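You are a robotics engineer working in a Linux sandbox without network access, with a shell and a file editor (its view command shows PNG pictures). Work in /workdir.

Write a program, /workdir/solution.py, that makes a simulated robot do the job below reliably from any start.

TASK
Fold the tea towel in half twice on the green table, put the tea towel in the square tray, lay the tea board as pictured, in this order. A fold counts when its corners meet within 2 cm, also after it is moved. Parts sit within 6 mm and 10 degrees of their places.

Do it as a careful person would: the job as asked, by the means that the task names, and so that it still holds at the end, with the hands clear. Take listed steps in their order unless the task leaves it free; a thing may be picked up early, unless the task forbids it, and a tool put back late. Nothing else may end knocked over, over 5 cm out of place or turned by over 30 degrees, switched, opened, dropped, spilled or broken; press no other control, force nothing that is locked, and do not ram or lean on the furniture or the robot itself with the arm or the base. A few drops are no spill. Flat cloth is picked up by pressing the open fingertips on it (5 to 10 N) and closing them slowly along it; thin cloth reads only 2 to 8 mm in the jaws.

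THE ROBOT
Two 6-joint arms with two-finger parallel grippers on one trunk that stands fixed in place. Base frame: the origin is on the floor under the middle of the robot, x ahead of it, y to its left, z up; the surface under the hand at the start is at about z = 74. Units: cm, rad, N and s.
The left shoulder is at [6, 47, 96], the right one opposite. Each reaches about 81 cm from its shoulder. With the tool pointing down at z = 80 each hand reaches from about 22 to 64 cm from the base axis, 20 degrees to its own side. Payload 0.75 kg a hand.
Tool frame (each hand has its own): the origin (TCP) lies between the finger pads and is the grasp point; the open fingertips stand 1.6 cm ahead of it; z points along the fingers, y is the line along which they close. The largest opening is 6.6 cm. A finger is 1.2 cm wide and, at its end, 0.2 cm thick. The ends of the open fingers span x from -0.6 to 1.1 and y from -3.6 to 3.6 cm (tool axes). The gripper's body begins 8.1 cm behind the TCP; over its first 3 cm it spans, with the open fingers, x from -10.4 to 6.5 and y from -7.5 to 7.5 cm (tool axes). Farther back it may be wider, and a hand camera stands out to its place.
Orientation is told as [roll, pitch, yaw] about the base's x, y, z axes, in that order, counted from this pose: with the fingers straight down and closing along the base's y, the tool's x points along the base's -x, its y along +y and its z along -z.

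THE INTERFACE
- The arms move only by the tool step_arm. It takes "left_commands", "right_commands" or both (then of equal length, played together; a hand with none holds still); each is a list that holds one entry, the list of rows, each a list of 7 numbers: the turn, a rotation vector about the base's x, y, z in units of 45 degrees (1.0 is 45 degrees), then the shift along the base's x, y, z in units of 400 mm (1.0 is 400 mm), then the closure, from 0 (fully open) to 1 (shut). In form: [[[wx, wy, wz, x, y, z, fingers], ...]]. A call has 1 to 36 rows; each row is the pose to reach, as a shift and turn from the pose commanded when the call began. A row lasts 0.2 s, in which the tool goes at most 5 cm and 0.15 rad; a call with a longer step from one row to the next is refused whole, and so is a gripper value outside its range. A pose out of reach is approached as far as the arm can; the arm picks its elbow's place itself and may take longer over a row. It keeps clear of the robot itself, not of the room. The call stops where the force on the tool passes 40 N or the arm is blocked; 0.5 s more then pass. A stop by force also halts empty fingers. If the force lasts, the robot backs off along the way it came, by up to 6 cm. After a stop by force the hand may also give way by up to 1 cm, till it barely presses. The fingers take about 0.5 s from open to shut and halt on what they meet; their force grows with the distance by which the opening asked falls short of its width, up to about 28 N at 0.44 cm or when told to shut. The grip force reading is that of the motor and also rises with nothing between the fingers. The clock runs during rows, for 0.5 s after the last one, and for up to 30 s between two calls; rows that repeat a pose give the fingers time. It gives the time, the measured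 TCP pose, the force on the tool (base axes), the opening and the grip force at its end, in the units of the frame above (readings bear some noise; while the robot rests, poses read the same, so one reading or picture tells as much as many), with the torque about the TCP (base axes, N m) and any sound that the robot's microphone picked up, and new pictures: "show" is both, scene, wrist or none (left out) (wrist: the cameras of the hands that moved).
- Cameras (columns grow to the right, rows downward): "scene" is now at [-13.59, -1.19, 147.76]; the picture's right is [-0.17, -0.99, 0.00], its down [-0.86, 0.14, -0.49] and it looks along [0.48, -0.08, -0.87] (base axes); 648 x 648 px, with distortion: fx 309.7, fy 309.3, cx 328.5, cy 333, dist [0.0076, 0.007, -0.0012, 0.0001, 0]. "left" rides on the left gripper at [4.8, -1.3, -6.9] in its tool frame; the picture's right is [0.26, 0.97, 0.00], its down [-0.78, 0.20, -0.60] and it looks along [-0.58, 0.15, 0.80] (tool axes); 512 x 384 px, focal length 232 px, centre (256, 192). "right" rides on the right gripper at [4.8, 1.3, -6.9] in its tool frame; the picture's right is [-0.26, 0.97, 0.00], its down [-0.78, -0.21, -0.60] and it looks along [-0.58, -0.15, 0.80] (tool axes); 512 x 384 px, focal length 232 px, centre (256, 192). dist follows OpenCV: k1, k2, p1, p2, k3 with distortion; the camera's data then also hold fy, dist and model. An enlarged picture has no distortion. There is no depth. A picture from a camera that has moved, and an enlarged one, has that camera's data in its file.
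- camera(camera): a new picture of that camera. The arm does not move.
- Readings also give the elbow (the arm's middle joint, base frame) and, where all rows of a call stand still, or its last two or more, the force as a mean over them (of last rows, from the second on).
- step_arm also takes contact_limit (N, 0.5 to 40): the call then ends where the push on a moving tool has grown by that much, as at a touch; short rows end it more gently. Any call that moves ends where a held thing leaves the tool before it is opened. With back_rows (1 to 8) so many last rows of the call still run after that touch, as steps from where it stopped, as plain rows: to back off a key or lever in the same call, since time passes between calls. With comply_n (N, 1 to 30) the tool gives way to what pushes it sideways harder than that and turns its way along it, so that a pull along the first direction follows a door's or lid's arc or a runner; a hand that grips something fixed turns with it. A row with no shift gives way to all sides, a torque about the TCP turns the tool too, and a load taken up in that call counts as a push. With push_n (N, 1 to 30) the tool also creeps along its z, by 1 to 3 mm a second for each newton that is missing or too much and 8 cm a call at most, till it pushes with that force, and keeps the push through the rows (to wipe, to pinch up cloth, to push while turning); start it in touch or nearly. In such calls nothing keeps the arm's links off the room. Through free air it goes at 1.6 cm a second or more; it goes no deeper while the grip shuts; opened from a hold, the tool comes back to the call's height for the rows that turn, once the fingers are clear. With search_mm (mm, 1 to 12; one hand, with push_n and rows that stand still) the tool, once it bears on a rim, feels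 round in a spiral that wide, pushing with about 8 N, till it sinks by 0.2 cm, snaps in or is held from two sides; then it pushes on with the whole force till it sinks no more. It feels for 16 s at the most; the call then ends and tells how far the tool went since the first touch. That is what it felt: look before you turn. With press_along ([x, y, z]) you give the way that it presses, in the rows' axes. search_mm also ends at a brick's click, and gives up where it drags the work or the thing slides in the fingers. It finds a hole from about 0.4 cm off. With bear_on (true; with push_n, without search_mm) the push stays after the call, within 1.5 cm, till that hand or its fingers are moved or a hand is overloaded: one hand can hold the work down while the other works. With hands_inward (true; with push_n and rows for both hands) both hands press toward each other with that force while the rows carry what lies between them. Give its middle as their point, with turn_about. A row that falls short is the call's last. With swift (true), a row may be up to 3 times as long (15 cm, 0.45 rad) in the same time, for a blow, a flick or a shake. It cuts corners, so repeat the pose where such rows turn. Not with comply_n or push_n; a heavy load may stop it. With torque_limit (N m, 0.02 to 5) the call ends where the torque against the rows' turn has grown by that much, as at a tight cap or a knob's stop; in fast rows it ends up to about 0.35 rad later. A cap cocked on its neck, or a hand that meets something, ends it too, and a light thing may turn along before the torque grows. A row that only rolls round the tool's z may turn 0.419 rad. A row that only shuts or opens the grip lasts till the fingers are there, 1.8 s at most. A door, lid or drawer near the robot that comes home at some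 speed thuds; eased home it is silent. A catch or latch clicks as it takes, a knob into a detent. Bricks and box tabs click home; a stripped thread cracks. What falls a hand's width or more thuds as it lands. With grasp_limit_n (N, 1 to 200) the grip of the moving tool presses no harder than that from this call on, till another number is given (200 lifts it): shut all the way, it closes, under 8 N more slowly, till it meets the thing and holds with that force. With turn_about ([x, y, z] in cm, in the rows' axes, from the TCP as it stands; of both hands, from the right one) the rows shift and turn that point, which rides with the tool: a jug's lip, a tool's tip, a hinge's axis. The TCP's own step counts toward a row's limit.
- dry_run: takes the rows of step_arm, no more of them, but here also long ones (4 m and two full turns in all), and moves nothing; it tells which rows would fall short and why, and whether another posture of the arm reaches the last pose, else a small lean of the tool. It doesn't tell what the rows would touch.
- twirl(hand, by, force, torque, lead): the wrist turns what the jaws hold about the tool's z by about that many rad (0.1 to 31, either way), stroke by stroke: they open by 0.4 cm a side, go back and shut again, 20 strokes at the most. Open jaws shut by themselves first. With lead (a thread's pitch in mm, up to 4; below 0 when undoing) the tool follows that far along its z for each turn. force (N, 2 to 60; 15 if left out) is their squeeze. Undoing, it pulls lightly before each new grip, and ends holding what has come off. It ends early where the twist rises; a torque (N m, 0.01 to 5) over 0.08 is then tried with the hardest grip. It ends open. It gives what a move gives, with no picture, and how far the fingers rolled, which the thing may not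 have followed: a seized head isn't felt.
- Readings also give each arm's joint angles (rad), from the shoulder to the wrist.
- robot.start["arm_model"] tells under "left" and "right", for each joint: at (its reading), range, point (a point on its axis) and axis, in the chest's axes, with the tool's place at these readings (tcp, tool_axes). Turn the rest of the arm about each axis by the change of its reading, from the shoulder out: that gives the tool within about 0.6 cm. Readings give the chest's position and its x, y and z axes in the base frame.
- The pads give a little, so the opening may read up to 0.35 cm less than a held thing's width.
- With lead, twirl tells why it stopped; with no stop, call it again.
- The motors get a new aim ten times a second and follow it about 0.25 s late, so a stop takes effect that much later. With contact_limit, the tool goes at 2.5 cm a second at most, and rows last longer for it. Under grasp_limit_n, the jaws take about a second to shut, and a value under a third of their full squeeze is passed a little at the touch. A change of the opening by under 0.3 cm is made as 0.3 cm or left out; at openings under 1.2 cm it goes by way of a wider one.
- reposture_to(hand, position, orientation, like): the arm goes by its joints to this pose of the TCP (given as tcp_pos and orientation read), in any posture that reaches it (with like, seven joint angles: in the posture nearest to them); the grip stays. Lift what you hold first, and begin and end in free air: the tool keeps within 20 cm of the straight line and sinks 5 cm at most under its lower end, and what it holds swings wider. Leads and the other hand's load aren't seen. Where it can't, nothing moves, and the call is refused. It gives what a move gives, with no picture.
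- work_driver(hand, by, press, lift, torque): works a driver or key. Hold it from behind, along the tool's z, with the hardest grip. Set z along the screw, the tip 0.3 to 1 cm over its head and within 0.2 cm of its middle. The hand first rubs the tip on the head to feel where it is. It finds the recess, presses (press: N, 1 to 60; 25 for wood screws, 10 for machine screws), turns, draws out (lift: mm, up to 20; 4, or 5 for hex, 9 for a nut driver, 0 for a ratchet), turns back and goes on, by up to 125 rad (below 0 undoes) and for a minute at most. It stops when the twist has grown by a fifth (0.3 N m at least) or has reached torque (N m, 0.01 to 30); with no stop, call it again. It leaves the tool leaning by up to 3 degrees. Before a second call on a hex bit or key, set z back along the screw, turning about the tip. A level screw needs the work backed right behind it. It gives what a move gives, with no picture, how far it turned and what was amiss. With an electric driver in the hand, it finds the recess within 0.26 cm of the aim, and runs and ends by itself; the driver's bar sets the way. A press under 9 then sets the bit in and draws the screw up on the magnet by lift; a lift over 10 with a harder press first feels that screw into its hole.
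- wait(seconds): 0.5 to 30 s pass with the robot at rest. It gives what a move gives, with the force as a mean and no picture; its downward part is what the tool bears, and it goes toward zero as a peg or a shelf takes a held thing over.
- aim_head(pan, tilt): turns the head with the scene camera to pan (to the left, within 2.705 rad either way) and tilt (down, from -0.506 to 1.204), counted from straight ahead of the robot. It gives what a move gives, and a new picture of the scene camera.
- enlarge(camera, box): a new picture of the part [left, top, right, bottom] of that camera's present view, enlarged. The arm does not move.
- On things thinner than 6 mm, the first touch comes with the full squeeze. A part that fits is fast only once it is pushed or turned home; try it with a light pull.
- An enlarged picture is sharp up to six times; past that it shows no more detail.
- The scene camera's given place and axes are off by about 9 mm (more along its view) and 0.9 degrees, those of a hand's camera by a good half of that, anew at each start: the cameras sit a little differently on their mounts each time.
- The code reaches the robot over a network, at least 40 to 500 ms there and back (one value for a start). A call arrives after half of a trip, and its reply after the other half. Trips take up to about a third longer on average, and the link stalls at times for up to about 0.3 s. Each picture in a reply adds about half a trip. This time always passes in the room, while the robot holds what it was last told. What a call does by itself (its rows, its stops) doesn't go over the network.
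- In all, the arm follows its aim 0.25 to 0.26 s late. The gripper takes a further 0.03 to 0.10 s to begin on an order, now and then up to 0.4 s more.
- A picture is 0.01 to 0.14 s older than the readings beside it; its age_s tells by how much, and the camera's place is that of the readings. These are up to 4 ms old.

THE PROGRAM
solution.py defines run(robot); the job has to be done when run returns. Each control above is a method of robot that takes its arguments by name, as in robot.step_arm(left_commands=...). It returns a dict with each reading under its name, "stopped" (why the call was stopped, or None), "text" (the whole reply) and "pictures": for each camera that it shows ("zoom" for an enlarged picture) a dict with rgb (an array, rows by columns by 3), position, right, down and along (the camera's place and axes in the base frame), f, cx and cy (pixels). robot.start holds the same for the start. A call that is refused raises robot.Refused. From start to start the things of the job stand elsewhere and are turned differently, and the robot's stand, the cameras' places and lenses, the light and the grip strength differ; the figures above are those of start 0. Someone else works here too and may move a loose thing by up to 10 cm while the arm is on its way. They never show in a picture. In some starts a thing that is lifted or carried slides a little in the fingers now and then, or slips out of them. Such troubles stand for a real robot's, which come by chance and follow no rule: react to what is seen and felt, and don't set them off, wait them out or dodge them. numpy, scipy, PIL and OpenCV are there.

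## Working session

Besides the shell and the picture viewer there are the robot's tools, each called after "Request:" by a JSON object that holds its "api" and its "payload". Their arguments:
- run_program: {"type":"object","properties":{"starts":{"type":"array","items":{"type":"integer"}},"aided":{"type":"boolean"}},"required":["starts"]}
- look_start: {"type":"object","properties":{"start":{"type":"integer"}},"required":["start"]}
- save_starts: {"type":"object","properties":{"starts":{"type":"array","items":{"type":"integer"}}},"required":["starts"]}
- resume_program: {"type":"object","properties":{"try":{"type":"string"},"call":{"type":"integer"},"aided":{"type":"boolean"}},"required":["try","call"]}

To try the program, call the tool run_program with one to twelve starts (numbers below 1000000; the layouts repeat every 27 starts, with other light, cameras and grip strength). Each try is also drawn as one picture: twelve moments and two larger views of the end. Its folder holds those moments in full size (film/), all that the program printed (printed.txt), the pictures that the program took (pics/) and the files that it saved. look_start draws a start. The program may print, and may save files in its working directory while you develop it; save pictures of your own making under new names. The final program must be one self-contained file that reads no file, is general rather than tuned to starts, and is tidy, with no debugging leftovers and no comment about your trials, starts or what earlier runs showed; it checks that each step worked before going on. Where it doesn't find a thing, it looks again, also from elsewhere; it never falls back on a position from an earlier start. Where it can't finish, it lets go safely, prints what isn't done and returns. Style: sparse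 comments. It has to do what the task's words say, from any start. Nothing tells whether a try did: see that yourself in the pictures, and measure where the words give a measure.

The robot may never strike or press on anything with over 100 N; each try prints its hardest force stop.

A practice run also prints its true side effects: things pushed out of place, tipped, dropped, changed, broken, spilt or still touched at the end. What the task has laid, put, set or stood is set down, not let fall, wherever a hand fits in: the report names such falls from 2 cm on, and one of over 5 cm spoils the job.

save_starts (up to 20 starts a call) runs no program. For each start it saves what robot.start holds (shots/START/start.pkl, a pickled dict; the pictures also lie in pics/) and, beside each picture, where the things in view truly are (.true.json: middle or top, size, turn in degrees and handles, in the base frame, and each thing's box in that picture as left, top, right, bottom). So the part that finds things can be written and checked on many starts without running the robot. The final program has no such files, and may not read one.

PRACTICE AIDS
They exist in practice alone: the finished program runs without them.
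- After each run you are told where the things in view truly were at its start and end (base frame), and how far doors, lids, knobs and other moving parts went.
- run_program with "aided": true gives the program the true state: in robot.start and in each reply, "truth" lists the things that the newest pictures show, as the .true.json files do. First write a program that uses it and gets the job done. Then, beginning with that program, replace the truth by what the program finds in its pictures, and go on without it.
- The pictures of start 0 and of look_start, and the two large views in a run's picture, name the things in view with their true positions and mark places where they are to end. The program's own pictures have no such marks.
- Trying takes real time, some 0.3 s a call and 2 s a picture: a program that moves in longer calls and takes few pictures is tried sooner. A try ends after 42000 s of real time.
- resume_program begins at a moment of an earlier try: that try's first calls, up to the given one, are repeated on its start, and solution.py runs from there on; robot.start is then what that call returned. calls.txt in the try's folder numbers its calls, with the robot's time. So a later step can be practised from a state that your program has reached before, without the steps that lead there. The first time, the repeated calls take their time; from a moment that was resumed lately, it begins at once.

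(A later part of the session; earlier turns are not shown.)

```bash
cd /workdir && cat src/g_cloth.py && cat exp/dev.py exp/t3.py exp/e14.py exp/r14.py
```

```text
# ---------------------------------------------------------------- seeing the towel

TOWEL = 28.5
CHECK = 3.45
PACE = 0.25


def printed(u, v):
    """How dark the checks are at places on the towel, counted from its white corner."""
    first, second = (np.clip(0.5 + (0.775 - np.abs((w + 0.45) % CHECK - CHECK / 2)) / 0.2, 0, 1) for w in (u, v))
    return first + second + 1.2 * first * second


def standardised(samples):
    return unit(samples - samples.mean(-1, keepdims=True))


def patch(along, across, step=0.2):
    return Grid((along[0], across[0]), (along[1] + 0.01, across[1] + 0.01), step).xy.reshape(-1, 2)


def left_of(direction):
    return np.stack([-direction[..., 1], direction[..., 0]], -1)


def crossing(first, second):
    """Where two lines meet, each given as a point and a normal."""
    return np.linalg.solve([first[1], second[1]], [first[0] @ first[1], second[0] @ second[1]])


class Cloth:
    """The towel seen from above: its outline, counter-clockwise, and where that is hem and corner."""

    def __init__(self, view, centre, floor, others, ground):
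        self.grid = grid = Grid(centre[:2] - 30, centre[:2] + 30, 0.1)
        red, light, blue = np.moveaxis(grid.rectify(view, view.levels, floor + 0.1), -1, 0)
        self.ink = blue - red - light
        self.mask = towel_patch(view, grid, others, ground[MAP.index(grid.xy)], floor + 0.1)
        if not self.mask.any():
            raise Trouble("the towel is not in sight")
        contours = cv2.findContours(np.uint8(self.mask.T), cv2.RETR_EXTERNAL, cv2.CHAIN_APPROX_NONE)[0]
        points = grid.low + grid.step * max(contours, key=len)[::-1, 0]
        points = ndimage.gaussian_filter1d(points, 1.5, axis=0, mode="wrap")
        way = np.cumsum(norm(points - np.roll(points, 1, 0)))
        self.outline = np.stack([np.interp(np.arange(way[0], way[-1], PACE), way, v) for v in points.T], 1)
        self.tangents = unit(ndimage.gaussian_filter1d(self.outline, 1 / PACE, axis=0, order=1, mode="wrap"))
        self.middle, self.area = grid.xy[self.mask].mean(0), self.mask.sum() * grid.step ** 2

    def likeness(self, origins, directions, points, patterns):
        """How well patches laid at origins along directions match each pattern, at best over small turns and shifts."""
        best = -1.0
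        for angle in (-0.14, -0.07, 0.0, 0.07, 0.14):
            along = heading(angle_of(directions) + angle)[:, None]
            for shift in (-0.15, 0.0, 0.15):
                xy = origins[:, None] + points[:, :1] * along + (points[:, 1:] + shift) * left_of(along)
                seen = sample(self.ink, (xy - self.grid.low)[..., ::-1] / self.grid.step)
                best = np.maximum(best, standardised(seen) @ standardised(patterns).T)
        return best

    @cached_property
    def hems(self):
        """For each point of the outline, its likeness to the towel's white hem and to its blue one."""
        points = patch((-1.9, 1.9), (0.15, 2.95))
        u, v = points.T
        patterns = [printed(u + phase, depth) for depth in (v, TOWEL - v) for phase in np.arange(16) * CHECK / 16]
        return self.likeness(self.outline, self.tangents, points, np.array(patterns)).reshape(-1, 2, 16).max(-1)

    @cached_property
    def tips(self):
        """The outline's sharp points as (index, turn of the outline there, likeness to a corner of the towel)."""
        arm = int(2.2 / PACE)
        onward, back = (unit(np.roll(self.outline, -k, 0) - self.outline) for k in (arm, -arm))
        bend = wrap(angle_of(onward) - angle_of(-back))
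        index = np.flatnonzero((bend > 0.7) & (bend == ndimage.maximum_filter1d(bend, 2 * arm + 1, mode="wrap")))
        points = patch((0.15, 3.0), (0.15, 3.0))
        u, v = points.T
        patterns = np.array([printed(a, b) for a in (u, TOWEL - u) for b in (v, TOWEL - v)])
        along = heading(angle_of(onward + back)[index] - np.pi / 4)
        match = np.max([self.likeness(self.outline[index] + shift * along, along, points, patterns)
                        for shift in (-0.3, -0.15, 0.0)], (0, 2))
        return list(zip(index, bend[index], match))

    def pairs(self):
        """Pairs of outline points to lift the towel by, the best first: (worth, first, second, known to be taut).

        Points on a hem are better than points on a fold, and best if they lie on the same hem.
        """
        count, likeness, kind = len(self.outline), self.hems.max(1), self.hems.argmax(1)
        corners, tips = (np.array([index for index, _, match in self.tips if match > least], int) for least in (0.9, 0.72))
        cramped = 4 - np.min(cdist(self.outline, self.outline[tips]), 1, initial=4)
        first, second = np.mgrid[:count:2, :count:2].reshape(2, -1)
        chord, steps = self.outline[second] - self.outline[first], (second - first) % count
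        length, hem = norm(chord), np.clip((likeness - 0.72) / 0.18, 0, 1)
        askew = sum(np.abs(wrap(angle_of(self.tangents[index]) - angle_of(chord))) for index in (first, second))
        hemmed = np.cumsum(np.tile(likeness > 0.85, 2)) * PACE
        hemmed = hemmed[first + steps] - hemmed[first]
        same = ((kind[first] == kind[second]) & (steps * PACE < 27)
                & np.all((corners - first[:, None]) % count > steps[:, None], 1))
        straight = np.clip(1.2 - askew, 0, 1)
        alone = 5 * hem - 1.2 * cramped
        worth = (0.5 * np.minimum(length, 41 - length) + alone[first] + alone[second]
                 + same * hem[first] * hem[second] * (3 + straight * (5 + 0.3 * np.minimum(hemmed, 20))))
        for start, end in zip(corners, np.roll(corners, -1)):
            whole = (end - start) % count
            if norm(self.outline[end] - self.outline[start]) > max(TOWEL - 3.5, whole * PACE - 3.5):
                worth += 6 * ((first - start) % count + steps < whole)
        worth[(length < 8) | (length > 26) | (2 * steps > count)] = -np.inf
        taut = same & (straight == 1) & (hemmed > length - 2)
        while worth.max(initial=-np.inf) > -np.inf:
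            best = np.argmax(worth)
            yield worth[best], first[best], second[best], taut[best]
            worth[np.abs(first - first[best]) + np.abs(second - second[best]) < 2.5 / PACE] = -np.inf

    def side(self, outward, low=-0.35, high=0.35):
        """A line along part of the side that faces a direction, as a point and its outward normal."""
        ahead, aside = self.outline @ outward, self.outline @ left_of(outward)
        share = (aside - aside.min()) / np.ptp(aside) - 0.5
        facing = (share > low) & (share < high) & (self.tangents @ left_of(outward) > 0.7)
        points = self.outline[facing & (ahead > np.max(ahead[facing], initial=-np.inf) - 3)]
        if len(points) < 6:
            raise Trouble("the towel has no straight side")
        dx, dy, x, y = cv2.fitLine(np.float32(points), cv2.DIST_L1, 0, 0.01, 0.01)[:, 0].astype(float)
        normal = np.array([dy, -dx])
        return np.array([x, y]), normal * np.sign(normal @ outward)

    @cached_property
    def corners(self):
        """Where the four sides meet: near left, near right, far right, far left."""
        yaw = wrap(4 * enclosing_box(self.outline)[0][2]) / 4
        sides = [self.side(heading(yaw + quarter * np.pi / 2)) for quarter in (1, 2, 3, 0)]
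        return np.array([crossing(sides[k], sides[(k + 1) % 4]) for k in range(4)])

    @cached_property
    def ends(self):
        """For each of the corners, the tip of the outline near it that is most like a corner of the towel."""
        index, _, match = map(np.array, zip(*self.tips))
        return self.outline[index[np.argmax(match - 0.08 * cdist(self.corners, self.outline[index]), 1)]]

    @property
    def is_open(self):
        """Whether it lies spread out but for some pleats."""
        return self.area > 0.76 * TOWEL ** 2 and norm(self.ends - np.roll(self.ends, 1, 0)).min() > TOWEL - 9

    @cached_property
    def ears(self):
        """The corners that are turned over."""
        if not self.is_open:
            return []
        index, _, match = map(np.array, zip(*self.tips))
        lack = cdist(self.corners, self.outline)
        return [k for k in range(4) if 0.85 < lack[k].min() < 4 and not np.any((match > 0.88) & (lack[k, index] < 3.5))]

    def flaws(self, width, length):
        """How far the sides differ from a rectangle's, how far the outline strays, and the worst lack at a corner."""
        corners = self.corners
        sides = np.roll(corners, -1, 0) - corners
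        inside = np.min([(self.outline - corner) @ left_of(unit(side)) for corner, side in zip(corners, sides)], 0)
        lack = [norm(self.outline - corner).min() for corner in corners]
        return norm(sides) - [width, length, width, length], np.abs(inside).max(), max(lack)

    def whiteness(self, outward):
        """Near 1 if the side that faces a direction is the white hem, near -1 if the opposite one is."""
        facing = self.tangents @ left_of(outward)
        white, blue = np.maximum(self.hems - 0.75, 0).T
        return np.tanh(np.sum((white - blue) * np.sign(facing) * (np.abs(facing) > 0.9)) / 3)

    def halfway(self, near, far, inward):
        """The middle of a side: there a white stripe ends, as counted from the white hem."""
        along, shifts = unit(far - near), np.arange(-1.7, 1.71, 0.05)
        points = (near + far) / 2 + shifts[:, None] * along
        xy = points[:, None] + np.arange(0.6, 4, 0.1)[:, None] * inward
        rise = np.mean(self.grid.read(self.ink, xy + 0.15 * along) - self.grid.read(self.ink, xy - 0.15 * along), 1)
        middle = points[np.argmax((np.abs(rise) + self.whiteness(-along) * rise) * np.exp(-shifts ** 2 / 3))]
        rim = self.outline[np.argmin(norm(self.outline - middle))]
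        return middle + ((rim - middle) @ inward) * inward

    def middle_line(self):
        """The middles of the left and the right side, and the direction from the one to the other."""
        near_left, near_right, far_right, far_left = self.corners
        across = unit(near_right + far_right - near_left - far_left)
        return [self.halfway(near_left, far_left, across), self.halfway(near_right, far_right, -across)], across


import pickle, time, sys
np.set_printoptions(linewidth=200,suppress=True,precision=2)
_log=open('log.txt','w'); _t0=time.time()
def log(*a): print(*a,file=_log,flush=True)
class Spy:
    def __init__(s,robot): s._r=robot; s.start=robot.start; s.Refused=robot.Refused; s.n=0; s.truth={}; s.t=0; s._note(robot.start)
    def _note(s,r):
        s.t=r.get('time_s',s.t)
        if r.get('truth'):
            s.things=r['truth']; s.truth.update({t['name']:t for t in r['truth']})
    def __getattr__(s,k):
        f=getattr(s._r,k)
        def g(**kw):
            r=f(**kw); s.n+=1; s._note(r)
            if r.get('stopped'): log('   [call',s.n,'stopped]',r['stopped'][:90])
            return r
        return g
def say(rig,h,tag=''):
    l=rig.reading; p,R=rig.pose(h)
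    log(f'#{rig.robot.n} t={rig.robot.t} rt={time.time()-_t0:.0f}',tag,h,p,lean_and_yaw(h,p,R),'F',l[h+'_ft_force'],'open',l[h+'_opening'],l[h+'_grip_force'])
_adj=adjust
def adjust(rig,s,b):
    b,m=_adj(rig,s,b); log('adjust',b,[c[0][0] for c in s],m); return b,m
def dump_cal(rig,board,**kw):
    pickle.dump(dict(errors=rig.errors,head=rig.head_errors,board=board,mount=rig.mount,lens=rig.lens['scene'].__dict__,**kw),open('calib.pkl','wb'))
import functools, traceback
def trace(cls,*names):
    for name in names:
        def wrapit(f,name=name):
            @functools.wraps(f)
            def g(self,*a,**k):
                def sh(x):
                    if isinstance(x,Thing): return f'{x.kind.name}{x.foot}y{x.yaw:.2f}p{x.proof:.2f}'
                    if isinstance(x,Kind): return x.name
                    if isinstance(x,Cloth): return ''
                    if isinstance(x,Plan): return f'<{x.hand} c{x.cost:.1f} l{np.degrees(x.lean):.0f} {np.degrees(x.taking):.0f}>{np.degrees(x.setting):.0f}>'
                    if isinstance(x,np.ndarray): return str(x) if x.size<9 else '.'
                    if isinstance(x,(tuple,list)): return '('+','.join(map(sh,x))+')'
                    if callable(x): return 'f'
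                    if isinstance(x,float): return f'{x:.2f}'
                    return str(x)[:60]
                rb=self.rig.robot; pre=' '.join(map(sh,a)); n0=rb.n
                r=f(self,*a,**k)
                log(f'#{n0}-{rb.n} t={rb.t} rt={time.time()-_t0:.0f} {name} {pre} -> {sh(r)}')
                return r
            return g
        setattr(cls,name,wrapit(getattr(cls,name)))
def begin(robot):
    robot=Spy(robot); rig=Rig(robot); rig.park(); rig.aim_head(-0.08,0.87); pano=rig.raw_panorama(); board=calibrate(rig,pano)
    scene=Scene(rig,board,rig.calibrated('scene',pano)); dump_cal(rig,board,pano=pano.__dict__)
    log('scene',board,scene.tray,[(t.kind.name,t.foot[:2],round(t.proof,2)) for t in scene.loose])
    b=robot.truth.get('bamboo tea board'); robot.gauge=np.array(b['centre'][:2])-board[:2] if b else np.zeros(2); log('gauge',robot.gauge)
    return robot,rig,scene
KN={'cup stand':'cup stand','cup':'celadon cup','pot':'small clay pot','infuser':'steel infuser','lid':'clay lid'}
def true_of(rig,scene,kind,foot):
    T=[t for t in getattr(rig.robot,'things',[]) if t['name']==KN[kind.name]]
    if not T: return None
    t=min(T,key=lambda t:norm(np.array(t['centre'][:2])-foot[:2]))
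    return np.r_[np.array(t['centre'][:2])-rig.robot.gauge,t['foot_top_z'][0]],t.get('tilt')
def watch_porter():
    trace(Porter,'approach','take','carry','lay','set_aside','search')
    for name in ('observe','in_hand'):
        def w(f,name=name):
            def g(self,hand,a,*b):
                r=f(self,hand,a,*b); kind=a if b else a.kind; exp=b[0] if b else a.foot; got=r if b else (r.foot if r else None)
                t=true_of(self.rig,self.scene,kind,exp)
                log(f'   #{self.rig.robot.n} {name} {kind.name} exp',exp,'seen-exp',None if got is None else got-exp,'true-exp',t and t[0]-exp,'tilt',t and t[1],'' if b or not r else f'proof {r.proof:.2f} yaw {r.yaw:.2f}','open',self.rig.opening(hand))
                return r
            return g
        setattr(Porter,name,w(getattr(Porter,name)))
    def wg(f):
        def g(self,hand,position=None,axes=None,opening=None,**k):
            r=f(self,hand,position,axes,opening,**k)
            if position is not None: log('      go',position,'err',self.position(hand)-position)
            return r
        return g
    Rig.go=wg(Rig.go)
def final_report(rig,scene):
    rig.park(); rig.look('scene',at(scene.board,TABLE),22); T=rig.robot.things
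    b=[t for t in T if 'tea board' in t['name']][0]; B=np.array([*b['centre'][:2],np.radians(b['yaw'])])
    for t in T:
        if t['name'] in KN.values():
            p=(np.array(t['centre'][:2])-B[:2])@rz(B[2])[:2,:2]; R=np.vstack([POT_RING,STAND_RINGS]); d=(p-R)[np.argmin(norm(p-R))]
            log('FINAL',t['name'],d,'off %.2f'%norm(d),t['foot_top_z'],'tilt',t['tilt'],'yaw',t['yaw']-b['yaw'] if 'pot' in t['name'] else '')
def save_state(rig,scene,name='state',**kw):
    d=dict(rig={k:v for k,v in rig.__dict__.items() if k not in('robot','reading','lens')},lens={k:dict(rgb=v.rgb,f=v.f,centre=v.centre,position=v.position,axes=v.axes) for k,v in rig.lens.items()},
      scene={k:v for k,v in scene.__dict__.items() if k not in('rig','view','loose','laid')},loose=[(KINDS.index(t.kind),t.foot,t.yaw,t.proof) for t in scene.loose],laid=[(KINDS.index(t.kind),t.foot,t.yaw,t.proof) for t in scene.laid],gauge=rig.robot.gauge,n=rig.robot.n,**kw)
    rig.reading=rig.robot.wait(seconds=0.5); d['n']=rig.robot.n
    pickle.dump(d,open(name+'.pkl','wb')); log('STATE',name,'call',rig.robot.n,'t',rig.robot.t)
def load_state(robot,path):
    d=pickle.load(open(path,'rb')); robot=Spy(robot); robot.n=d['n']; robot.gauge=d['gauge']
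    rig=Rig.__new__(Rig); rig.__dict__.update(d['rig']); rig.robot=robot; rig.reading=robot.start; rig.lens={k:View(**v) for k,v in d['lens'].items()}
    scene=Scene.__new__(Scene); scene.__dict__.update(d['scene']); scene.rig=rig
    scene.loose,scene.laid=[[Thing(KINDS[k],f,y,p) for k,f,y,p in d[n]] for n in('loose','laid')]
    return robot,rig,scene
def towel_truth(rig):
    t=rig.robot.truth['tea towel']; return np.array(t['own_corners'])-at(rig.robot.gauge,0.)
def snap(rig,c,tag='',margin=21,z=TABLE,cam='scene'):
    v=rig.look(cam,at(c,z),margin); t=rig.robot.truth.get('tea towel',{})
    cv2.imwrite(f's{rig.robot.n:03d}_{tag}.png',v.rgb[...,::-1]); pickle.dump(dict(f=v.f,centre=v.centre,position=v.position,axes=v.axes,green=v.green,corners=towel_truth(rig)),open(f's{rig.robot.n:03d}_{tag}.pkl','wb'))
    log(f'#{rig.robot.n} t={rig.robot.t} rt={time.time()-_t0:.0f} SNAP {tag}',np.round(towel_truth(rig),1).tolist(),'open',t.get('lies_open'),'top',t.get('top_z'),'jaws',[rig.opening(h) for h in HANDS]); return v
def fingers(rig,h):
    p,a=rig.pose(h); o=rig.opening(h)/2
    return np.round([p+a@(PAD+[0,s*o,0])-[0,0,TABLE] for s in (1,-1)],2).tolist()
def watch_folder(detail=False):
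    trace(Folder,'fetch','unpinch','spread_by_one','stretch','trail','put_down','fold_once','fold_again','to_tray','lies_flat')
    def wrapm(name,after,before=None):
        f=getattr(Folder,name)
        def g(self,*a,**k):
            if before: before(self,*a)
            r=f(self,*a,**k); after(self,r,*a); return r
        setattr(Folder,name,g)
    def after_pinch(self,r,grips,*a):
        log(f'#{self.rig.robot.n} t={self.rig.robot.t} pinch',r,[(h,g.xy,round(np.degrees(g.yaw)),round(np.degrees(g.pitch)),'tip-aim',self.tips(h)-at(g.xy,TABLE),self.rig.opening(h)) for h,g in grips.items()])
    wrapm('pinch',after_pinch)
    def after_plan(self,r,cloth,*a): log('   plan',round(float(next(cloth.pairs())[0]),1),r and r[1:])
    wrapm('plan_spreading',after_plan)
    if detail:
        def mid(self): 
            hs=[h for h in HANDS if self.tips(h)[2]<TABLE+25] or HANDS; return np.mean([self.tips(h) for h in hs],0)
        def sn(self,tag): m=mid(self); snap(self.rig,m[:2],tag,13,max(TABLE,m[2]-6))
        def after_follow(self,r,steps):
            log('      follow',r,[(h,self.tips(h)-[0,0,TABLE],'err',self.rig.position(h)-p[0]) for h,p in steps[-1].items()])
            if len(steps)>1: sn(self,'f')
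        wrapm('follow',after_follow)
        wrapm('press',lambda self,r,grips,*a:log('      pressed',[(h,self.tips(h)-at(g.xy,TABLE)) for h,g in grips.items()]))
    def look(self,points,margin=3.0,floor=TABLE):
        rig=self.rig; view=rig.look("scene",at(points,floor),margin); t=rig.robot.truth.get('tea towel',{})
        n=f's{rig.robot.n:03d}'; cv2.imwrite(n+'.png',view.rgb[...,::-1]); tr=towel_truth(rig) if t else None
        pickle.dump(dict(f=view.f,centre=view.centre,position=view.position,axes=view.axes,green=view.green,corners=tr,floor=floor,ground=np.packbits(self.scene.ground),middle=(np.min(points,0)+np.max(points,0))/2,others=np.packbits(grown(self.scene.pixels_of_things(view),3))),open(n+'.pkl','wb'))
        log(f'#{rig.robot.n} t={rig.robot.t} rt={time.time()-_t0:.0f} SNAP',None if tr is None else np.round(tr-[0,0,TABLE],1).tolist(),'top',t.get('top_z'))
        return Cloth(view,(np.min(points,0)+np.max(points,0))/2,floor,grown(self.scene.pixels_of_things(view),3),self.scene.ground)
    Folder.look=look
def flaws(cl,w,l):
    try: log('   flaws',cl.flaws(w,l),'corners',cl.corners.tolist() and np.round(cl.corners,1).tolist())
    except Trouble as e: log('   flaws',e)
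def mism(rig):
    c=towel_truth(rig); return np.round(np.sort(cdist(c,c)[np.triu_indices(4,1)]),1).tolist()
def resume(robot,path,detail=True):
    d=pickle.load(open(path,'rb')); robot,rig,scene=load_state(robot,path); watch_folder(detail)
    F=Folder.__new__(Folder); F.rig,F.scene,F.porter=rig,scene,Porter(rig,scene); F.place=d['place']; F.home=F.place-2.3*AHEAD; F.zone=within(at(F.place,0.),FOLDING_SIZE,MAP.xy); F.map_room()
    return robot,rig,scene,F
import os
def rel(rig,out=-AHEAD,order=None):
    c=towel_truth(rig); d=c[:,:2]-c[:,:2].mean(0)
    return ' '.join(f'{n}({d[k]@out:.1f},{d[k]@left_of(out):.1f},z{c[k,2]-TABLE:.1f})' for n,k in zip('TABU',order))+' top %.1f'%(rig.robot.truth['tea towel']['top_z']-TABLE)
def layers(c0,far):
    d=c0[:,:2]-c0[:,:2].mean(0); s=1 if far=='right' else -1
    return [int(np.argmax(d@(s*np.array(w)))) for w in ([1,1],[-1,1],[-1,-1],[1,-1])]
def strip_rel(rig,o):
    c=towel_truth(rig); return f'near T-A {np.round(c[o[0]]-c[o[1]],1)} far U-B {np.round(c[o[3]]-c[o[2]],1)} top %.1f'%(rig.robot.truth['tea towel']['top_z']-TABLE)
def wrist_snap(F,xy,floor,tag):
    rig=F.rig; p=holding('left',xy,floor-TABLE+10,bearing('left',xy))
    rig.move({'left':[(p[0]+5*UP,p[1],JAW),(*p,None)]}); snap(rig,xy,tag,7,floor,'left'); rig.park()
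def say2(*a): print(*a); log('>>>',*a)
class Enough(Exception): pass
def instrument(robot,rig,scene,F,limit):
    prep=F.prepare; S=dict(k=0)
    def prepare(area=False):
        cl=prep(area); S['k']+=1; save_state(rig,scene,f"st{robot.n+1:03d}",place=F.place,fin=F.fin)
        try: log('   area %.2f'%(cl.area/TOWEL**2),'ears',cl.ears)
        except Exception as e: log('   ',e)
        return cl
    F.prepare=prepare
    def hook(name,f):
        g=getattr(F,name); setattr(F,name,lambda *a,**k:f(g,*a,**k))
    def drawing(g,m,o,hasty=False):
        r=g(m,o,hasty)
        if not hasty: S['on']=r[4]; log('   drawing',r[0],r[1],r[4])
        return r
    hook('plan_drawing',drawing)
    def halving(g,c,far): r=g(c,far); S['far']=far; log('   halving',far,r[0],r[3] and [(h,p+a@PAD,a[:,2]) for h,(p,a) in r[3][-1].items()]); return r
    hook('plan_halving',halving)
    def slide(g,gr,s): log('   slide',[(h,x.xy,round(x.pitch,2),np.atleast_2d(s[h])[-1]) for h,x in gr.items()]); return g(gr,s)
    hook('slide',slide)
    def passes(g,*a):
        if robot.t>limit: raise Enough()
        return g(*a)
    hook('plan_spreading',passes)
    return S
def cycle(robot,rig,scene,F,S,cl=None):
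    if cl is None: k=S['k']; cl=F.spread(); say2('flat after',S['k']-k-1,'t',robot.t,mism(rig))
    c0=towel_truth(rig)
    if not F.fold_once(cl): return say2('fold1 failed')
    o=S['o']=layers(c0,S['far']); log('LAYERS',o); cl=F.prepare(); say2('fold1',S['far'],strip_rel(rig,o))
    if mism(rig)[1]>2.1: return
    second(robot,rig,scene,F,S,cl)
def second(robot,rig,scene,F,S,cl):
    o=S['o']
    if not F.fold_again(cl): return say2('fold2 failed')
    cl=F.prepare(); say2('fold2',list(V.values()),mism(rig)[-1],rel(rig,-AHEAD,o))
    if mism(rig)[-1]>3.6: return
    if not F.to_tray(cl): return say2('tray failed')
    out=-S['on']; F.prepare(); say2('tray',mism(rig)[-1],rel(rig,out,o))
    c=towel_truth(rig); wrist_snap(F,(c[:,:2].mean(0)+scene.tray[:2])/2,TRAY_FLOOR,'w')
def start_number(): return int(os.getcwd().split('start')[-1].split('/')[0].split('_')[0]) if 'start' in os.getcwd() else 0
def run(robot):
    robot,rig,scene=begin(robot); watch_folder(); trace(Porter,'set_aside'); trace(Folder,'smooth','comb','swivel','retrieve')
    F=Folder(rig,scene,Porter(rig,scene)); log('zone',F.place); S=instrument(robot,rig,scene,F,620)
    try:
        for n in range(4):
            if robot.t>560: break
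            V['pull']=(0.4,-0.4)[(start_number()+n)%2]
            cycle(robot,rig,scene,F,S)
    except Enough: say2('enough')
    except Trouble as e: say2('trouble',e)
    except Exception: log(traceback.format_exc()); print('crash')
```

```bash
cd /workdir && cat src/a_core.py
```

```text
"""Fold the tea towel twice, put it in the tray, then lay the tea board. Units: cm, rad, N."""
from dataclasses import dataclass, replace
from functools import cache, cached_property
from itertools import islice, permutations, product

import cv2
import numpy as np
from scipy import ndimage
from scipy.optimize import least_squares
from scipy.sparse import coo_matrix
from scipy.sparse.csgraph import dijkstra
from scipy.spatial.distance import cdist
from scipy.spatial.transform import Rotation

TABLE = 74.0
HANDS = ("left", "right")
SHOULDER = {"left": np.array([6.0, 47.0, 96.0]), "right": np.array([6.0, -47.0, 96.0])}
UPPER_ARM, FOREARM, HAND_LENGTH = 30.585, 30.0, 20.0
TIP = 1.6
JAW = 6.6
UP = np.array([0.0, 0.0, 1.0])
FINGERS_DOWN = np.diag([-1.0, 1.0, -1.0])
FLANGE = np.array([[0.0, 0.0, 1.0], [0.0, 1.0, 0.0], [-1.0, 0.0, 0.0]])
WORK_AREA = (16.0, -70.0), (90.0, 56.0)
PARK = {"left": np.array([30.0, 45.0, 104.0]), "right": np.array([26.0, -52.0, 104.0])}


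class Trouble(Exception):
    """A step did not work out."""


# ---------------------------------------------------------------- geometry

def norm(v):
    return np.linalg.norm(v, axis=-1)


def unit(v):
    return v / np.maximum(norm(v), 1e-9)[..., None]


def wrap(angle):
    return (angle + np.pi) % (2 * np.pi) - np.pi


def heading(angle):
    return np.stack([np.cos(angle), np.sin(angle)], -1)


def angle_of(v):
    return np.arctan2(v[..., 1], v[..., 0])


def at(xy, z):
    xy = np.asarray(xy, float)[..., :2]
    return np.concatenate([xy, np.broadcast_to(z, xy.shape[:-1])[..., None]], -1)


def turn(vector):
    return cv2.Rodrigues(np.array(vector, float))[0]


def turn_vector(matrix):
    return Rotation.from_matrix(matrix).as_rotvec()


def rx(a):
    return turn([a, 0, 0])


def ry(a):
    return turn([0, a, 0])


def rz(a):
    return turn([0, 0, a])


def tool(yaw, lean=0.0, toward=0.0):
    """Tool axes: turned by yaw about the vertical, then the fingers leant toward a heading."""
    return turn([lean * np.sin(toward), -lean * np.cos(toward), 0]) @ rz(yaw) @ FINGERS_DOWN


def bearing(hand, point):
    return angle_of(np.asarray(point)[:2] - SHOULDER[hand][:2])


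def lean_and_yaw(hand, position, axes):
    """Split tool axes into a lean vector and a yaw on the branch that the wrist can roll to."""
    side = np.cross(-UP, axes[:, 2])
    lean = unit(side) * np.arctan2(norm(side), -axes[2, 2])
    yaw = angle_of((turn(-lean) @ axes @ FINGERS_DOWN)[:, 0])
    waist = bearing(hand, position - HAND_LENGTH * axes[:, 2])
    return np.append(lean[:2], waist + wrap(yaw - waist))


def forward(hand, q):
    waist = rz(q[0])
    forearm = waist @ ry(q[1] + q[2] - np.pi / 2)
    wrist = SHOULDER[hand] + UPPER_ARM * (waist @ ry(q[1]))[:, 2] + FOREARM * forearm[:, 0]
    axes = forearm @ rx(q[3]) @ ry(q[4]) @ rx(q[5]) @ FLANGE
    return wrist + HAND_LENGTH * axes[:, 2], axes


def inverse(hand, position, axes):
    wrist = position - HAND_LENGTH * axes[:, 2] - SHOULDER[hand]
    waist = angle_of(wrist)
    cosine = (wrist @ wrist - UPPER_ARM ** 2 - FOREARM ** 2) / (2 * UPPER_ARM * FOREARM)
    elbow = np.arccos(np.clip(cosine, -1, 1))
    shoulder = (np.arctan2(norm(wrist[:2]), wrist[2])
                - np.arctan2(FOREARM * np.sin(elbow), UPPER_ARM + FOREARM * np.cos(elbow)))
    m = (rz(waist) @ ry(shoulder + elbow - np.pi / 2)).T @ axes @ FLANGE.T
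    return np.array([waist, shoulder, elbow, np.arctan2(m[1, 0], -m[2, 0]),
                     np.arccos(np.clip(m[0, 0], -1, 1)), np.arctan2(m[0, 1], m[0, 2])])


# An arm's errors: six encoder offsets, turn and shift of its camera, shift and tilt of its base, the shoulder's sag.
ARM_SPREAD = np.r_[0.012, 0.008, 0.008, 0.04, 0.03, 0.05, [0.007] * 3, [0.4] * 3, 0.45, 0.25, 0.12, 0.003, 0.003, 0.001]
ARM_USUAL = np.r_[np.zeros(17), 0.0015]


def joint_errors(q, errors):
    moment = np.sin(q[1]) + 0.7 * np.sin(q[1] + q[2]) + 0.2 * np.sin(q[1] + q[2] + q[4])
    return errors[:6] + [0, errors[17] * moment, 0, 0, 0, 0]


def true_pose(hand, position, axes, errors):
    q = inverse(hand, position, axes)
    position, axes = forward(hand, q + joint_errors(q, errors))
    tilt = turn([errors[15], errors[16], 0])
    return SHOULDER[hand] + errors[12:15] + tilt @ (position - SHOULDER[hand]), tilt @ axes


def nominal_pose(hand, position, axes, errors):
    tilt = turn([errors[15], errors[16], 0]).T
    q = inverse(hand, SHOULDER[hand] + tilt @ (position - SHOULDER[hand] - errors[12:15]), tilt @ axes)
    return forward(hand, q - joint_errors(q, errors))


def friction(q):
    """How far each joint trails its aim while it slides."""
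    return np.array([0.0027, 0.0128 + 0.0116 * abs(np.sin(q[1])), 0.008, 0.0015, 0.004, 0.0026])


def sag(q):
    return np.array([0.0, 0.03 * np.sin(q[1]), 0.0, 0.0, 0.0, 0.0])


def within_limits(aims):
    """Split the steps of all hands where one is too long for a row."""
    split = {hand: rows[:1] for hand, rows in aims.items()}
    for k in range(len(next(iter(aims.values()))) - 1):
        steps = {hand: (rows[k + 1][0] - rows[k][0], turn_vector(rows[k + 1][1] @ rows[k][1].T))
                 for hand, rows in aims.items()}
        count = 1 + int(max(max(norm(shift) / 4.9, norm(spin) / 0.147) for shift, spin in steps.values()))
        for hand, (shift, spin) in steps.items():
            position, axes, _ = aims[hand][k]
            split[hand] += [(position + part * shift, turn(part * spin) @ axes, aims[hand][k + 1][2])
                            for part in np.arange(1, count + 1) / count]
    return split


def strain(hand, position, axes):
    """How near a pose is to the arm's limits: 0 is easy, above 1 is out of reach."""
    q = inverse(hand, position, axes)
    stretch = norm(position - HAND_LENGTH * axes[:, 2] - SHOULDER[hand])
    return max(0.0, (stretch - 55) / 4.3, (21 - stretch) / 4, (q[1] - 1.25) / 0.14, (abs(q[3]) - 1.0) / 0.6,
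               (q[4] - 1.8) / 0.27, (0.45 - q[4]) / 0.25, (abs(q[5]) - 2.2) / 0.6)


def lean_to_reach(hand, point, stretch=58.0):
    """The least outward lean that brings the TCP to a point."""
    toward = bearing(hand, point)
    for lean in np.arange(0, 1.3, 0.02):
        if norm(point - HAND_LENGTH * tool(0, lean, toward)[:, 2] - SHOULDER[hand]) < stretch:
            break
    return lean


def reaching(hand, point, yaw):
    return tool(yaw, lean_to_reach(hand, point), bearing(hand, point))


# ---------------------------------------------------------------- pictures

class View:
    """A picture with its pinhole camera; axes holds right, down and along as columns."""

    def __init__(self, rgb, f, centre, position, axes, green=None):
        self.rgb, self.f, self.centre = rgb, f, np.asarray(centre, float)
        self.position, self.axes, self.green = position, axes, green

    @classmethod
    def of(cls, picture):
        u, _, v = np.linalg.svd(np.stack([picture[k] for k in ("right", "down", "along")], 1))
        return cls(picture["rgb"], picture["f"], [picture["cx"] - 0.5, picture["cy"] - 0.5],
                   np.array(picture["position"], float), u @ v)

    def placed(self, position, axes, green=None):
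        return View(self.rgb, self.f, self.centre, position, axes, green)

    def table_colour(self):
        colours = Grid(*WORK_AREA, 0.5).rectify(self, self.rgb, TABLE).reshape(-1, 3).astype(np.float32)
        red, green, blue = colours.T
        return np.median(colours[(2 * green > 1.06 * (red + blue)) & (green > 0.95 * red) & (green > 40)], 0) + 2

    @cached_property
    def levels(self):
        """Log colours, with the green table at zero."""
        return np.log((cv2.GaussianBlur(self.rgb.astype(np.float32), (0, 0), 1.0) + 2) / self.green)

    @cached_property
    def tones(self):
        light = self.levels[..., 1]
        red, blue = self.levels[..., 0] - light, self.levels[..., 2] - light
        grey = (red > 0.06) & (red < 0.3) & (blue > -0.08) & (blue < 0.3)
        clay = (red > 0.4) & (red + blue > 0.33)
        cloth = (red + blue > 0.12) & (red < 0.26) & (blue > 0.0)
        masks = {"green": np.hypot(red, blue) < 0.085, "clay": clay, "dark clay": clay & (light < -1.45),
                 "wood": (blue < -0.25) & (np.abs(red + blue) < 0.2), "white": grey & (light > -0.45),
                 "steel": grey | ((light < -1.2) & (red < 0.4) & (blue > -0.1)), "cloth": cloth,
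                 "blue": cloth & (blue > 0.125), "navy": cloth & (blue > 0.33), "lit": light > -0.4,
                 "seen": self.rgb.max(-1) > 0}
        return {name: mask.astype(np.float32) for name, mask in masks.items()}

    def project(self, points):
        local = (points - self.position) @ self.axes
        return self.centre + self.f * local[..., :2] / np.maximum(local[..., 2:], 0.1)

    def ray(self, pixels):
        return at((np.asarray(pixels) - self.centre) / self.f, 1.0) @ self.axes.T

    def on_plane(self, pixels, z):
        rays = self.ray(pixels)
        return self.position + rays * ((z - self.position[2]) / np.minimum(rays[..., 2:], -1e-3))

    def pixels_per_cm(self, points):
        return self.f / np.maximum((points - self.position) @ self.axes[:, 2], 0.1)

    def inside(self, pixels, margin=1):
        return np.all((pixels >= margin) & (pixels < np.array(self.rgb.shape[1::-1]) - 1 - margin), -1)


def sample(image, pixels):
    pixels = np.asarray(pixels, np.float32)
    return cv2.remap(image, pixels[..., 0], pixels[..., 1], cv2.INTER_LINEAR)


def disc(radius):
    size = 2 * int(round(radius)) + 1
    return cv2.getStructuringElement(cv2.MORPH_ELLIPSE, (size, size))


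def grown(mask, radius):
    return cv2.dilate(np.uint8(mask), disc(radius)) > 0


def shrunk(mask, radius):
    return cv2.erode(np.uint8(mask), disc(radius)) > 0


class Grid:
    """A patch of a level plane as an array: rows along x, columns along y."""

    def __init__(self, low, high, step):
        self.low, self.step = np.asarray(low, float), step
        axes = [np.arange(a, b, step) for a, b in zip(low, high)]
        self.xy = np.stack(np.meshgrid(*axes, indexing="ij"), -1)
        self.shape = self.xy.shape[:2]

    def rectify(self, view, image, z):
        return sample(image, view.project(at(self.xy, z)))

    def read(self, image, xy):
        index = (np.asarray(xy)[..., :2] - self.low) / self.step
        flat = ndimage.map_coordinates(image, index.reshape(-1, 2).T, order=1)
        return flat.reshape(index.shape[:-1])

    def index(self, xy):
        index = np.round((np.asarray(xy)[..., :2] - self.low) / self.step).astype(int)
        return tuple(np.moveaxis(np.clip(index, 0, np.array(self.shape) - 1), -1, 0))

    def distance_to(self, mask):
        return cv2.distanceTransform(np.uint8(~mask), cv2.DIST_L2, cv2.DIST_MASK_PRECISE).clip(0, 1e3) * self.step

    def outline(self, mask):
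        return self.low + self.step * cv2.convexHull(np.argwhere(mask).astype(np.int32))[:, 0]

    def peak(self, image):
        return self.xy[np.unravel_index(np.argmax(image), self.shape)]

    def ring_mean(self, image, inner, outer):
        n = int(outer / self.step) + 1
        radius = np.hypot(*np.mgrid[-n:n + 1, -n:n + 1]) * self.step
        kernel = ((radius >= inner) & (radius <= outer)).astype(np.float32)
        return cv2.filter2D(image.astype(np.float32), -1, kernel / kernel.sum(), borderType=cv2.BORDER_CONSTANT)


# ---------------------------------------------------------------- the robot

class Rig:
    """The robot in true coordinates: readings and commands pass through the calibration."""

    def __init__(self, robot):
        self.robot, self.reading = robot, robot.start
        self.errors = {hand: ARM_USUAL for hand in HANDS}
        self.head_errors = np.zeros(6)
        self.closure = {hand: 0.0 for hand in HANDS}
        self.aim = {hand: self.joints(hand) - sag(self.joints(hand)) for hand in HANDS}
        self.lens = {name: View.of(picture) for name, picture in robot.start["pictures"].items()}
        self.green = {name: view.table_colour() for name, view in self.lens.items()}
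        self.mount = {}
        for hand in HANDS:
            position, axes = self.read_pose(hand)
            self.mount[hand] = (axes.T @ (self.lens[hand].position - position), axes.T @ self.lens[hand].axes)

    def read_pose(self, hand):
        axes = Rotation.from_euler("xyz", self.reading[hand + "_orientation"]).as_matrix() @ FINGERS_DOWN
        return np.array(self.reading[hand + "_tcp_pos"]), axes

    def pose(self, hand):
        return true_pose(hand, *self.read_pose(hand), self.errors[hand])

    def position(self, hand):
        return self.pose(hand)[0]

    def axes(self, hand):
        return self.pose(hand)[1]

    def opening(self, hand):
        return self.reading[hand + "_opening"]

    def true_camera(self, camera, view, errors=None):
        """Where a camera really is, given the place that came with its picture."""
        if camera == "scene":
            errors = self.head_errors if errors is None else errors
            return view.position + errors[3:], turn(errors[:3]) @ view.axes
        errors = self.errors[camera] if errors is None else errors
        offset, turned = self.mount[camera]
        axes = view.axes @ turned.T
        position, axes = true_pose(camera, view.position - axes @ offset, axes, errors)
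        return position + axes @ (offset + errors[9:12]), axes @ turned @ turn(errors[6:9])

    def calibrated(self, camera, view):
        return view.placed(*self.true_camera(camera, view), self.green[camera])

    def camera_now(self, camera):
        lens = self.lens[camera]
        if camera != "scene":
            position, axes = self.read_pose(camera)
            lens = lens.placed(position + axes @ self.mount[camera][0], axes @ self.mount[camera][1])
        return self.calibrated(camera, lens)

    def aim_head(self, pan, tilt):
        self.reading = self.robot.aim_head(pan=pan, tilt=tilt)
        self.lens["scene"] = View.of(self.reading["pictures"]["scene"])

    def raw_look(self, camera, points, margin=0.0):
        """A picture enlarged on some points, with a margin in cm round them."""
        lens = self.camera_now(camera)
        size = np.array(lens.rgb.shape[1::-1])
        points = np.reshape(points, (-1, 3))
        pixels, pad = lens.project(points), margin * lens.pixels_per_cm(points)[:, None]
        low, high = (pixels - pad).min(0), (pixels + pad).max(0)
        box = size * np.clip(np.max((high - low) / size), 1 / 6, 1)
        if box[0] > 0.9 * size[0] and camera != "scene":
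            return View.of(self.robot.camera(camera=camera)["pictures"][camera])
        corner = np.clip((low + high - box) / 2, 0, size - box)
        reply = self.robot.enlarge(camera=camera, box=[int(v) for v in (*corner, *(corner + box))])
        return View.of(reply["pictures"]["zoom"])

    def look(self, camera, points, margin=0.0):
        return self.calibrated(camera, self.raw_look(camera, points, margin))

    def raw_panorama(self):
        """The whole work area as one sharp picture of the scene camera."""
        tiles = [self.raw_look("scene", at([[21, y + 19], [21, y - 19], [96, y]], TABLE), 2) for y in (-44, -6, 32)]
        f = max(tile.f for tile in tiles)
        lows = [-tile.centre * f / tile.f for tile in tiles]
        highs = [low + np.array(tile.rgb.shape[1::-1]) * f / tile.f for low, tile in zip(lows, tiles)]
        origin = np.min(lows, 0)
        size = tuple((np.max(highs, 0) - origin).astype(int).tolist())
        canvas = np.zeros((size[1], size[0], 3), np.uint8)
        for tile, low in zip(tiles, lows):
            affine = np.c_[np.eye(2) * f / tile.f, low - origin]
            covered = cv2.warpAffine(np.full(tile.rgb.shape[:2], 255, np.uint8), affine, size) == 255
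            canvas[covered] = cv2.warpAffine(tile.rgb, affine, size)[covered]
        return View(canvas, f, -origin, tiles[0].position, tiles[0].axes)

    def joints(self, hand):
        return inverse(hand, *self.read_pose(hand))

    def play(self, tracks, **options):
        """Run rows of true (position, axes, closure) for one or both hands; tells why it stopped."""
        before = {hand: self.joints(hand) for hand in tracks}
        aims, ends = {}, {}
        for hand, rows in tracks.items():
            q = before[hand]
            slack = np.clip(q - sag(q) - self.aim[hand], -friction(q), friction(q))
            aims[hand] = [(*forward(hand, q - slack - sag(q)), self.closure[hand])]
            for position, axes, closure in rows:
                last, q = q, inverse(hand, *nominal_pose(hand, position, axes, self.errors[hand]))
                slack = np.clip(slack - 8 * wrap(q - last), -friction(q), friction(q))
                aims[hand].append((*forward(hand, q - slack - sag(q)), closure))
            ends[hand] = q, slack
        stopped = self.send(within_limits(aims), options)
        for hand in tracks:
            q, (end, slack) = self.joints(hand), ends[hand]
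            slid = (np.abs(q - before[hand]) > 0.004) & (np.abs(slack) >= friction(end)) | ("push_n" in options)
            self.aim[hand] = q - sag(q) - np.clip(slack + ~slid * (q - end), -friction(q), friction(q))
        return stopped

    def send(self, aims, options):
        for first in range(0, len(next(iter(aims.values()))) - 1, 36):
            commands = {}
            for hand, rows in aims.items():
                (position, axes, _), *rows = rows[first:first + 37]
                commands[hand + "_commands"] = [[
                    [*(turn_vector(a @ axes.T) / (np.pi / 4)).tolist(), *((p - position) / 40).tolist(),
                     float(np.clip(closure, 0, 1))] for p, a, closure in rows]]
                self.closure[hand] = rows[-1][2]
            self.reading = self.robot.step_arm(**commands, **options)
            if self.reading["stopped"]:
                return self.reading["stopped"]
        return None

    def move(self, goals, speed=4.2, spin=0.125, rows=1, **options):
        """Go through waypoints (position, axes, opening) in straight lines; None keeps a value."""
        state = {}
        for hand in goals:
            position, axes = self.pose(hand)
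            state[hand] = np.r_[position, lean_and_yaw(hand, position, axes), self.closure[hand]]
        tracks = {hand: [] for hand in goals}
        for waypoints in zip(*goals.values()):
            ends = {}
            for hand, (position, axes, opening) in zip(goals, waypoints):
                end = ends[hand] = state[hand].copy()
                if position is not None:
                    end[:3] = position
                if axes is not None:
                    end[3:6] = lean_and_yaw(hand, end[:3], axes)
                if opening is not None:
                    end[6] = 1 - opening / JAW
            count = int(np.ceil(max(rows, *(max(norm((ends[h] - state[h])[:3]) / speed,
                                                norm((ends[h] - state[h])[3:6]) / spin) for h in goals))))
            for hand in goals:
                for s in np.linspace(state[hand], ends[hand], count + 1)[1:]:
                    tracks[hand].append((s[:3], turn([s[3], s[4], 0]) @ tool(s[5]), s[6]))
            state = ends
        return self.play(tracks, **options)

    def go(self, hand, position=None, axes=None, opening=None, **options):
        return self.move({hand: [(position, axes, opening)]}, **options)

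    def park(self, hands=HANDS):
        goals = {}
        for hand in hands:
            position = self.position(hand)
            raised = at(position, max(position[2], 92))
            goals[hand] = [(raised, None, None), (PARK[hand], tool(bearing(hand, PARK[hand])), JAW)]
        self.move(goals)
```

```bash
cd /workdir && cat ed.py dry.py d1.py d2.py | head -120; grep -n "FOLDING_SIZE" src/*.py | head; cat lg.sh seq.py pick.py; ls runs | tail -15
```

```text
class Ed:
    def __init__(s,p): s.p=p; s.s=open(p).read()
    def rep(s,a,b):
        assert s.s.count(a)==1,(s.s.count(a),a); s.s=s.s.replace(a,b)
    def block(s,start,end,new):
        i=s.s.index(start); j=s.s.index(end,i) if end else len(s.s); s.s=s.s[:i]+new+s.s[j:]
    def save(s): open(s.p,'w').write(s.s)
# dry runs of Folder steps on saved states with a teleporting rig
from L import *
import time,sys
from seq import snapcloth
class FakeRig(Rig):
    def __init__(s):
        s.closure={h:0. for h in HANDS}; s.P={h:(PARK[h],tool(bearing(h,PARK[h]))) for h in HANDS}; s.worst=0; s.rows=0
    def pose(s,h): return s.P[h]
    def opening(s,h): return max(0.4,JAW*(1-s.closure[h]))
    def play(s,tracks,**o):
        for h,r in tracks.items():
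            s.P[h]=r[-1][:2]; s.closure[h]=r[-1][2]; s.worst=max(s.worst,*(strain(h,p,a) for p,a,_ in r))
        s.rows+=len(r)
def folder(path):
    d=pickle.load(open(path,'rb')); scene=Scene.__new__(Scene); scene.__dict__.update(d['scene']); rig=scene.rig=FakeRig()
    scene.loose,scene.laid=[[Thing(KINDS[k],f,y,p) for k,f,y,p in d[n]] for n in('loose','laid')]
    F=Folder.__new__(Folder); F.rig,F.scene,F.porter=rig,scene,Porter(rig,scene); F.place=d['place']; F.home=F.place-2.3*AHEAD; F.map_room()
    f=os.path.dirname(path)+'/s%03d.png'%(d['n']-1); v,cl=snapcloth(f); F.prepare=lambda *a:cl
    return F,cl,v
def states(run,s): return sorted(glob.glob(f'runs/{run}_start{s}/st*.pkl'),key=lambda p:int(p.split('/st')[-1][:-4]))
from dry import *
for s in sys.argv[1:]:
  for p in states('068',s)[2:]:
    if int(p.split('/st')[-1][:-4])>20: continue
    t=time.time(); F,cl,v=folder(p); o=[]
    try:
        o+=['open' if cl.is_open else 'shut','ears',cl.ears,'flat',F.lies_flat(cl,1)]
        F.slide=lambda g,sh:o.append(' '.join(f'{h[0]}{np.round(x.xy)}{np.round(sh[h])}' for h,x in g.items()))
        if cl.is_open and not F.smooth(cl,{}): o+=['comb',F.comb(cl)]
        if not cl.is_open or cl.ears:
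            pl=F.plan_spreading(cl); o+=['plan',pl and ([np.round(g.xy) for g in pl[0].values()],pl[1])]
            if pl: F.spread_by_two(cl,*pl); o+=['strain %.1f'%F.rig.worst]
    except Trouble as e: o.append(e)
    print(p[9:-4],*o,round(time.time()-t),flush=True)
from dry import *
F,cl,v=folder('runs/068_start0/st10.pkl'); F.slide=lambda g,sh:print(' '.join(f'{h[0]}{np.round(x.xy)}{x.pitch:.2f}{np.round(sh[h][-1])}' for h,x in g.items())); print(F.edge,F.comb(cl))
F,cl,v=folder('runs/068_start3/st8.pkl'); F.slide=lambda g,sh:print(' '.join(f'{h[0]}{np.round(x.xy)}{x.pitch:.2f}{np.round(sh[h][-1])}' for h,x in g.items())); print(F.edge,F.comb(cl))
F,cl,v=folder('runs/068_start3/st8.pkl'); print(F.comb(cl),F.rig.worst, F.smooth(cl,{}))
for s in (14,18,4,7,9,21):
    P=states('068',s); k=[i for i,p in enumerate(P) if 'st21' in p][0]
    t=time.time(); F,cl,v=folder(P[k-1]); c,g,l,lay=F.plan_halving(cl,'right'); print(s,round(c,1),[(np.round(p+a@PAD),np.round(a[:,2],2)) for p,a in lay[-1].values()],F.fold_once(cl),F.rig.worst,round(time.time()-t))
    F,cl,v=folder(P[k]); print('   ',F.fold_again(cl),F.rig.worst,round(time.time()-t)); fin=getattr(F,'fin',None)
    if len(P)>k+1: F,cl,v=folder(P[k+1]); F.fin=fin; print('   ',F.to_tray(cl),F.rig.worst,round(time.time()-t))
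for s in (14,4,9):
    F,cl,v=folder(states('068',s)[-1]); print(F.plan_spreading(cl))
src/d_scene.py:8:FOLDING_SIZE = np.array([36.0, 33.0])
src/d_scene.py:157:        window = tuple(int(side / MAP.step) | 1 for side in FOLDING_SIZE[::-1])
src/d_scene.py:162:            cost += 0.5 * within(at(thing.foot, 0.0), FOLDING_SIZE + 2 * thing.kind.span, MAP.xy)
src/h_folder.py:82:        self.zone = within(at(self.place, 0.0), FOLDING_SIZE, MAP.xy) | within(elbow_room, np.array([22, 30]), MAP.xy)
#!/bin/bash
# lg.sh RUN start...
r=$1; shift
for s in "$@"; do echo == $s; grep -v -e adjust -e '^scene' -e gauge -e STATE -e set_aside -e lies_flat ${X:+-e "$X"} runs/${r}_start$s/log.txt | sed 's/array//g; s/np.float64//g; s/np.True_/T/; s/np.False_/F/; s/ rt=[0-9]*//; s/  */ /g' | cut -c1-${W:-200}; done
# seq.py RUN starts... : rows of top views of the snaps
from L import *
import sys
def snapcloth(f):
    d=pickle.load(open(f[:-4]+'.pkl','rb')); v=snapview(f); o=np.unpackbits(d['others'])[:v.rgb.shape[0]*v.rgb.shape[1]].reshape(v.rgb.shape[:2])>0
    g=np.unpackbits(d['ground'])[:MAP.xy[...,0].size].reshape(MAP.shape)>0 if 'ground' in d else np.ones(MAP.shape,bool)
    return v,Cloth(v,d['middle'],d['floor'],o,g)
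def row(d,n,size=260,half=21,skip=0):
    ims=[]
    for f in sorted(glob.glob(d+'/s[0-9]*.png'))[skip:][:n]:
        v=snapview(f); c=v.corners.mean(0) if v.corners is not None else [44,0]
        im=top(v,c,half,2*half/size); im=cv2.resize(im,(size,size)); cv2.putText(im,d.split('start')[1]+':'+os.path.basename(f)[1:-4]+' (%.0f,%.0f)'%tuple(c[:2]),(3,14),0,.45,(255,255,0),1); ims.append(im)
    return np.hstack(ims+[np.zeros((size,size,3),np.uint8)]*(n-len(ims)))
if __name__=='__main__':
    n=int(os.environ.get('N',6)); save('pics/a.png',np.vstack([row(f'runs/{sys.argv[1]}_start{s}',n,int(os.environ.get('S',260)),int(os.environ.get('H',21)),int(os.environ.get('K',0))) for s in sys.argv[2:]]))
# pick.py RUN TAG half size cols [starts]: top views of the snap before each '>>> TAG' line
from L import *
import sys,re
def picks(run,tag,starts=None):
    for d in sorted(glob.glob(f'runs/{run}_start*'),key=lambda d:int(d.split('start')[1])):
        if starts and d.split('start')[1] not in starts: continue
        last=None
        for l in open(d+'/log.txt'):
            m=re.match(r'#(\d+) .* SNAP (\[|None)',l)
            if m: last=f'{d}/s{int(m.group(1)):03d}.png'
            if l.startswith('>>> '+tag) and 'failed' not in l: yield last,l[4:].strip()
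if __name__=='__main__':
    run,tag,half,size,cols=sys.argv[1],sys.argv[2],float(sys.argv[3]),int(sys.argv[4]),int(sys.argv[5]); ims=[]
    for f,l in picks(run,tag,sys.argv[6:]):
        v=snapview(f); d=pickle.load(open(f[:-4]+'.pkl','rb')); c=d['middle']
        im=cv2.resize(top(v,c,half,2*half/size,TABLE+(0.7 if tag=='tray' else .2),v.corners),(size,size))
        if tag=='fold1': im=np.ascontiguousarray(im[:,size//5:-size//5])
        cv2.putText(im,f.split('start')[1][:-4],(3,14),0,.5,(255,255,0),1); ims.append(im)
    ims+=[ims[0]*0]*(-len(ims)%cols)
    save('pics/a.png',np.vstack([np.hstack(ims[i:i+cols]) for i in range(0,len(ims),cols)]))
068_start4
068_start7
068_start9
069_start1
069_start10
069_start11
069_start14
069_start17
069_start2
069_start21
069_start3
069_start5
069_start6
069_start7
069_start8
```

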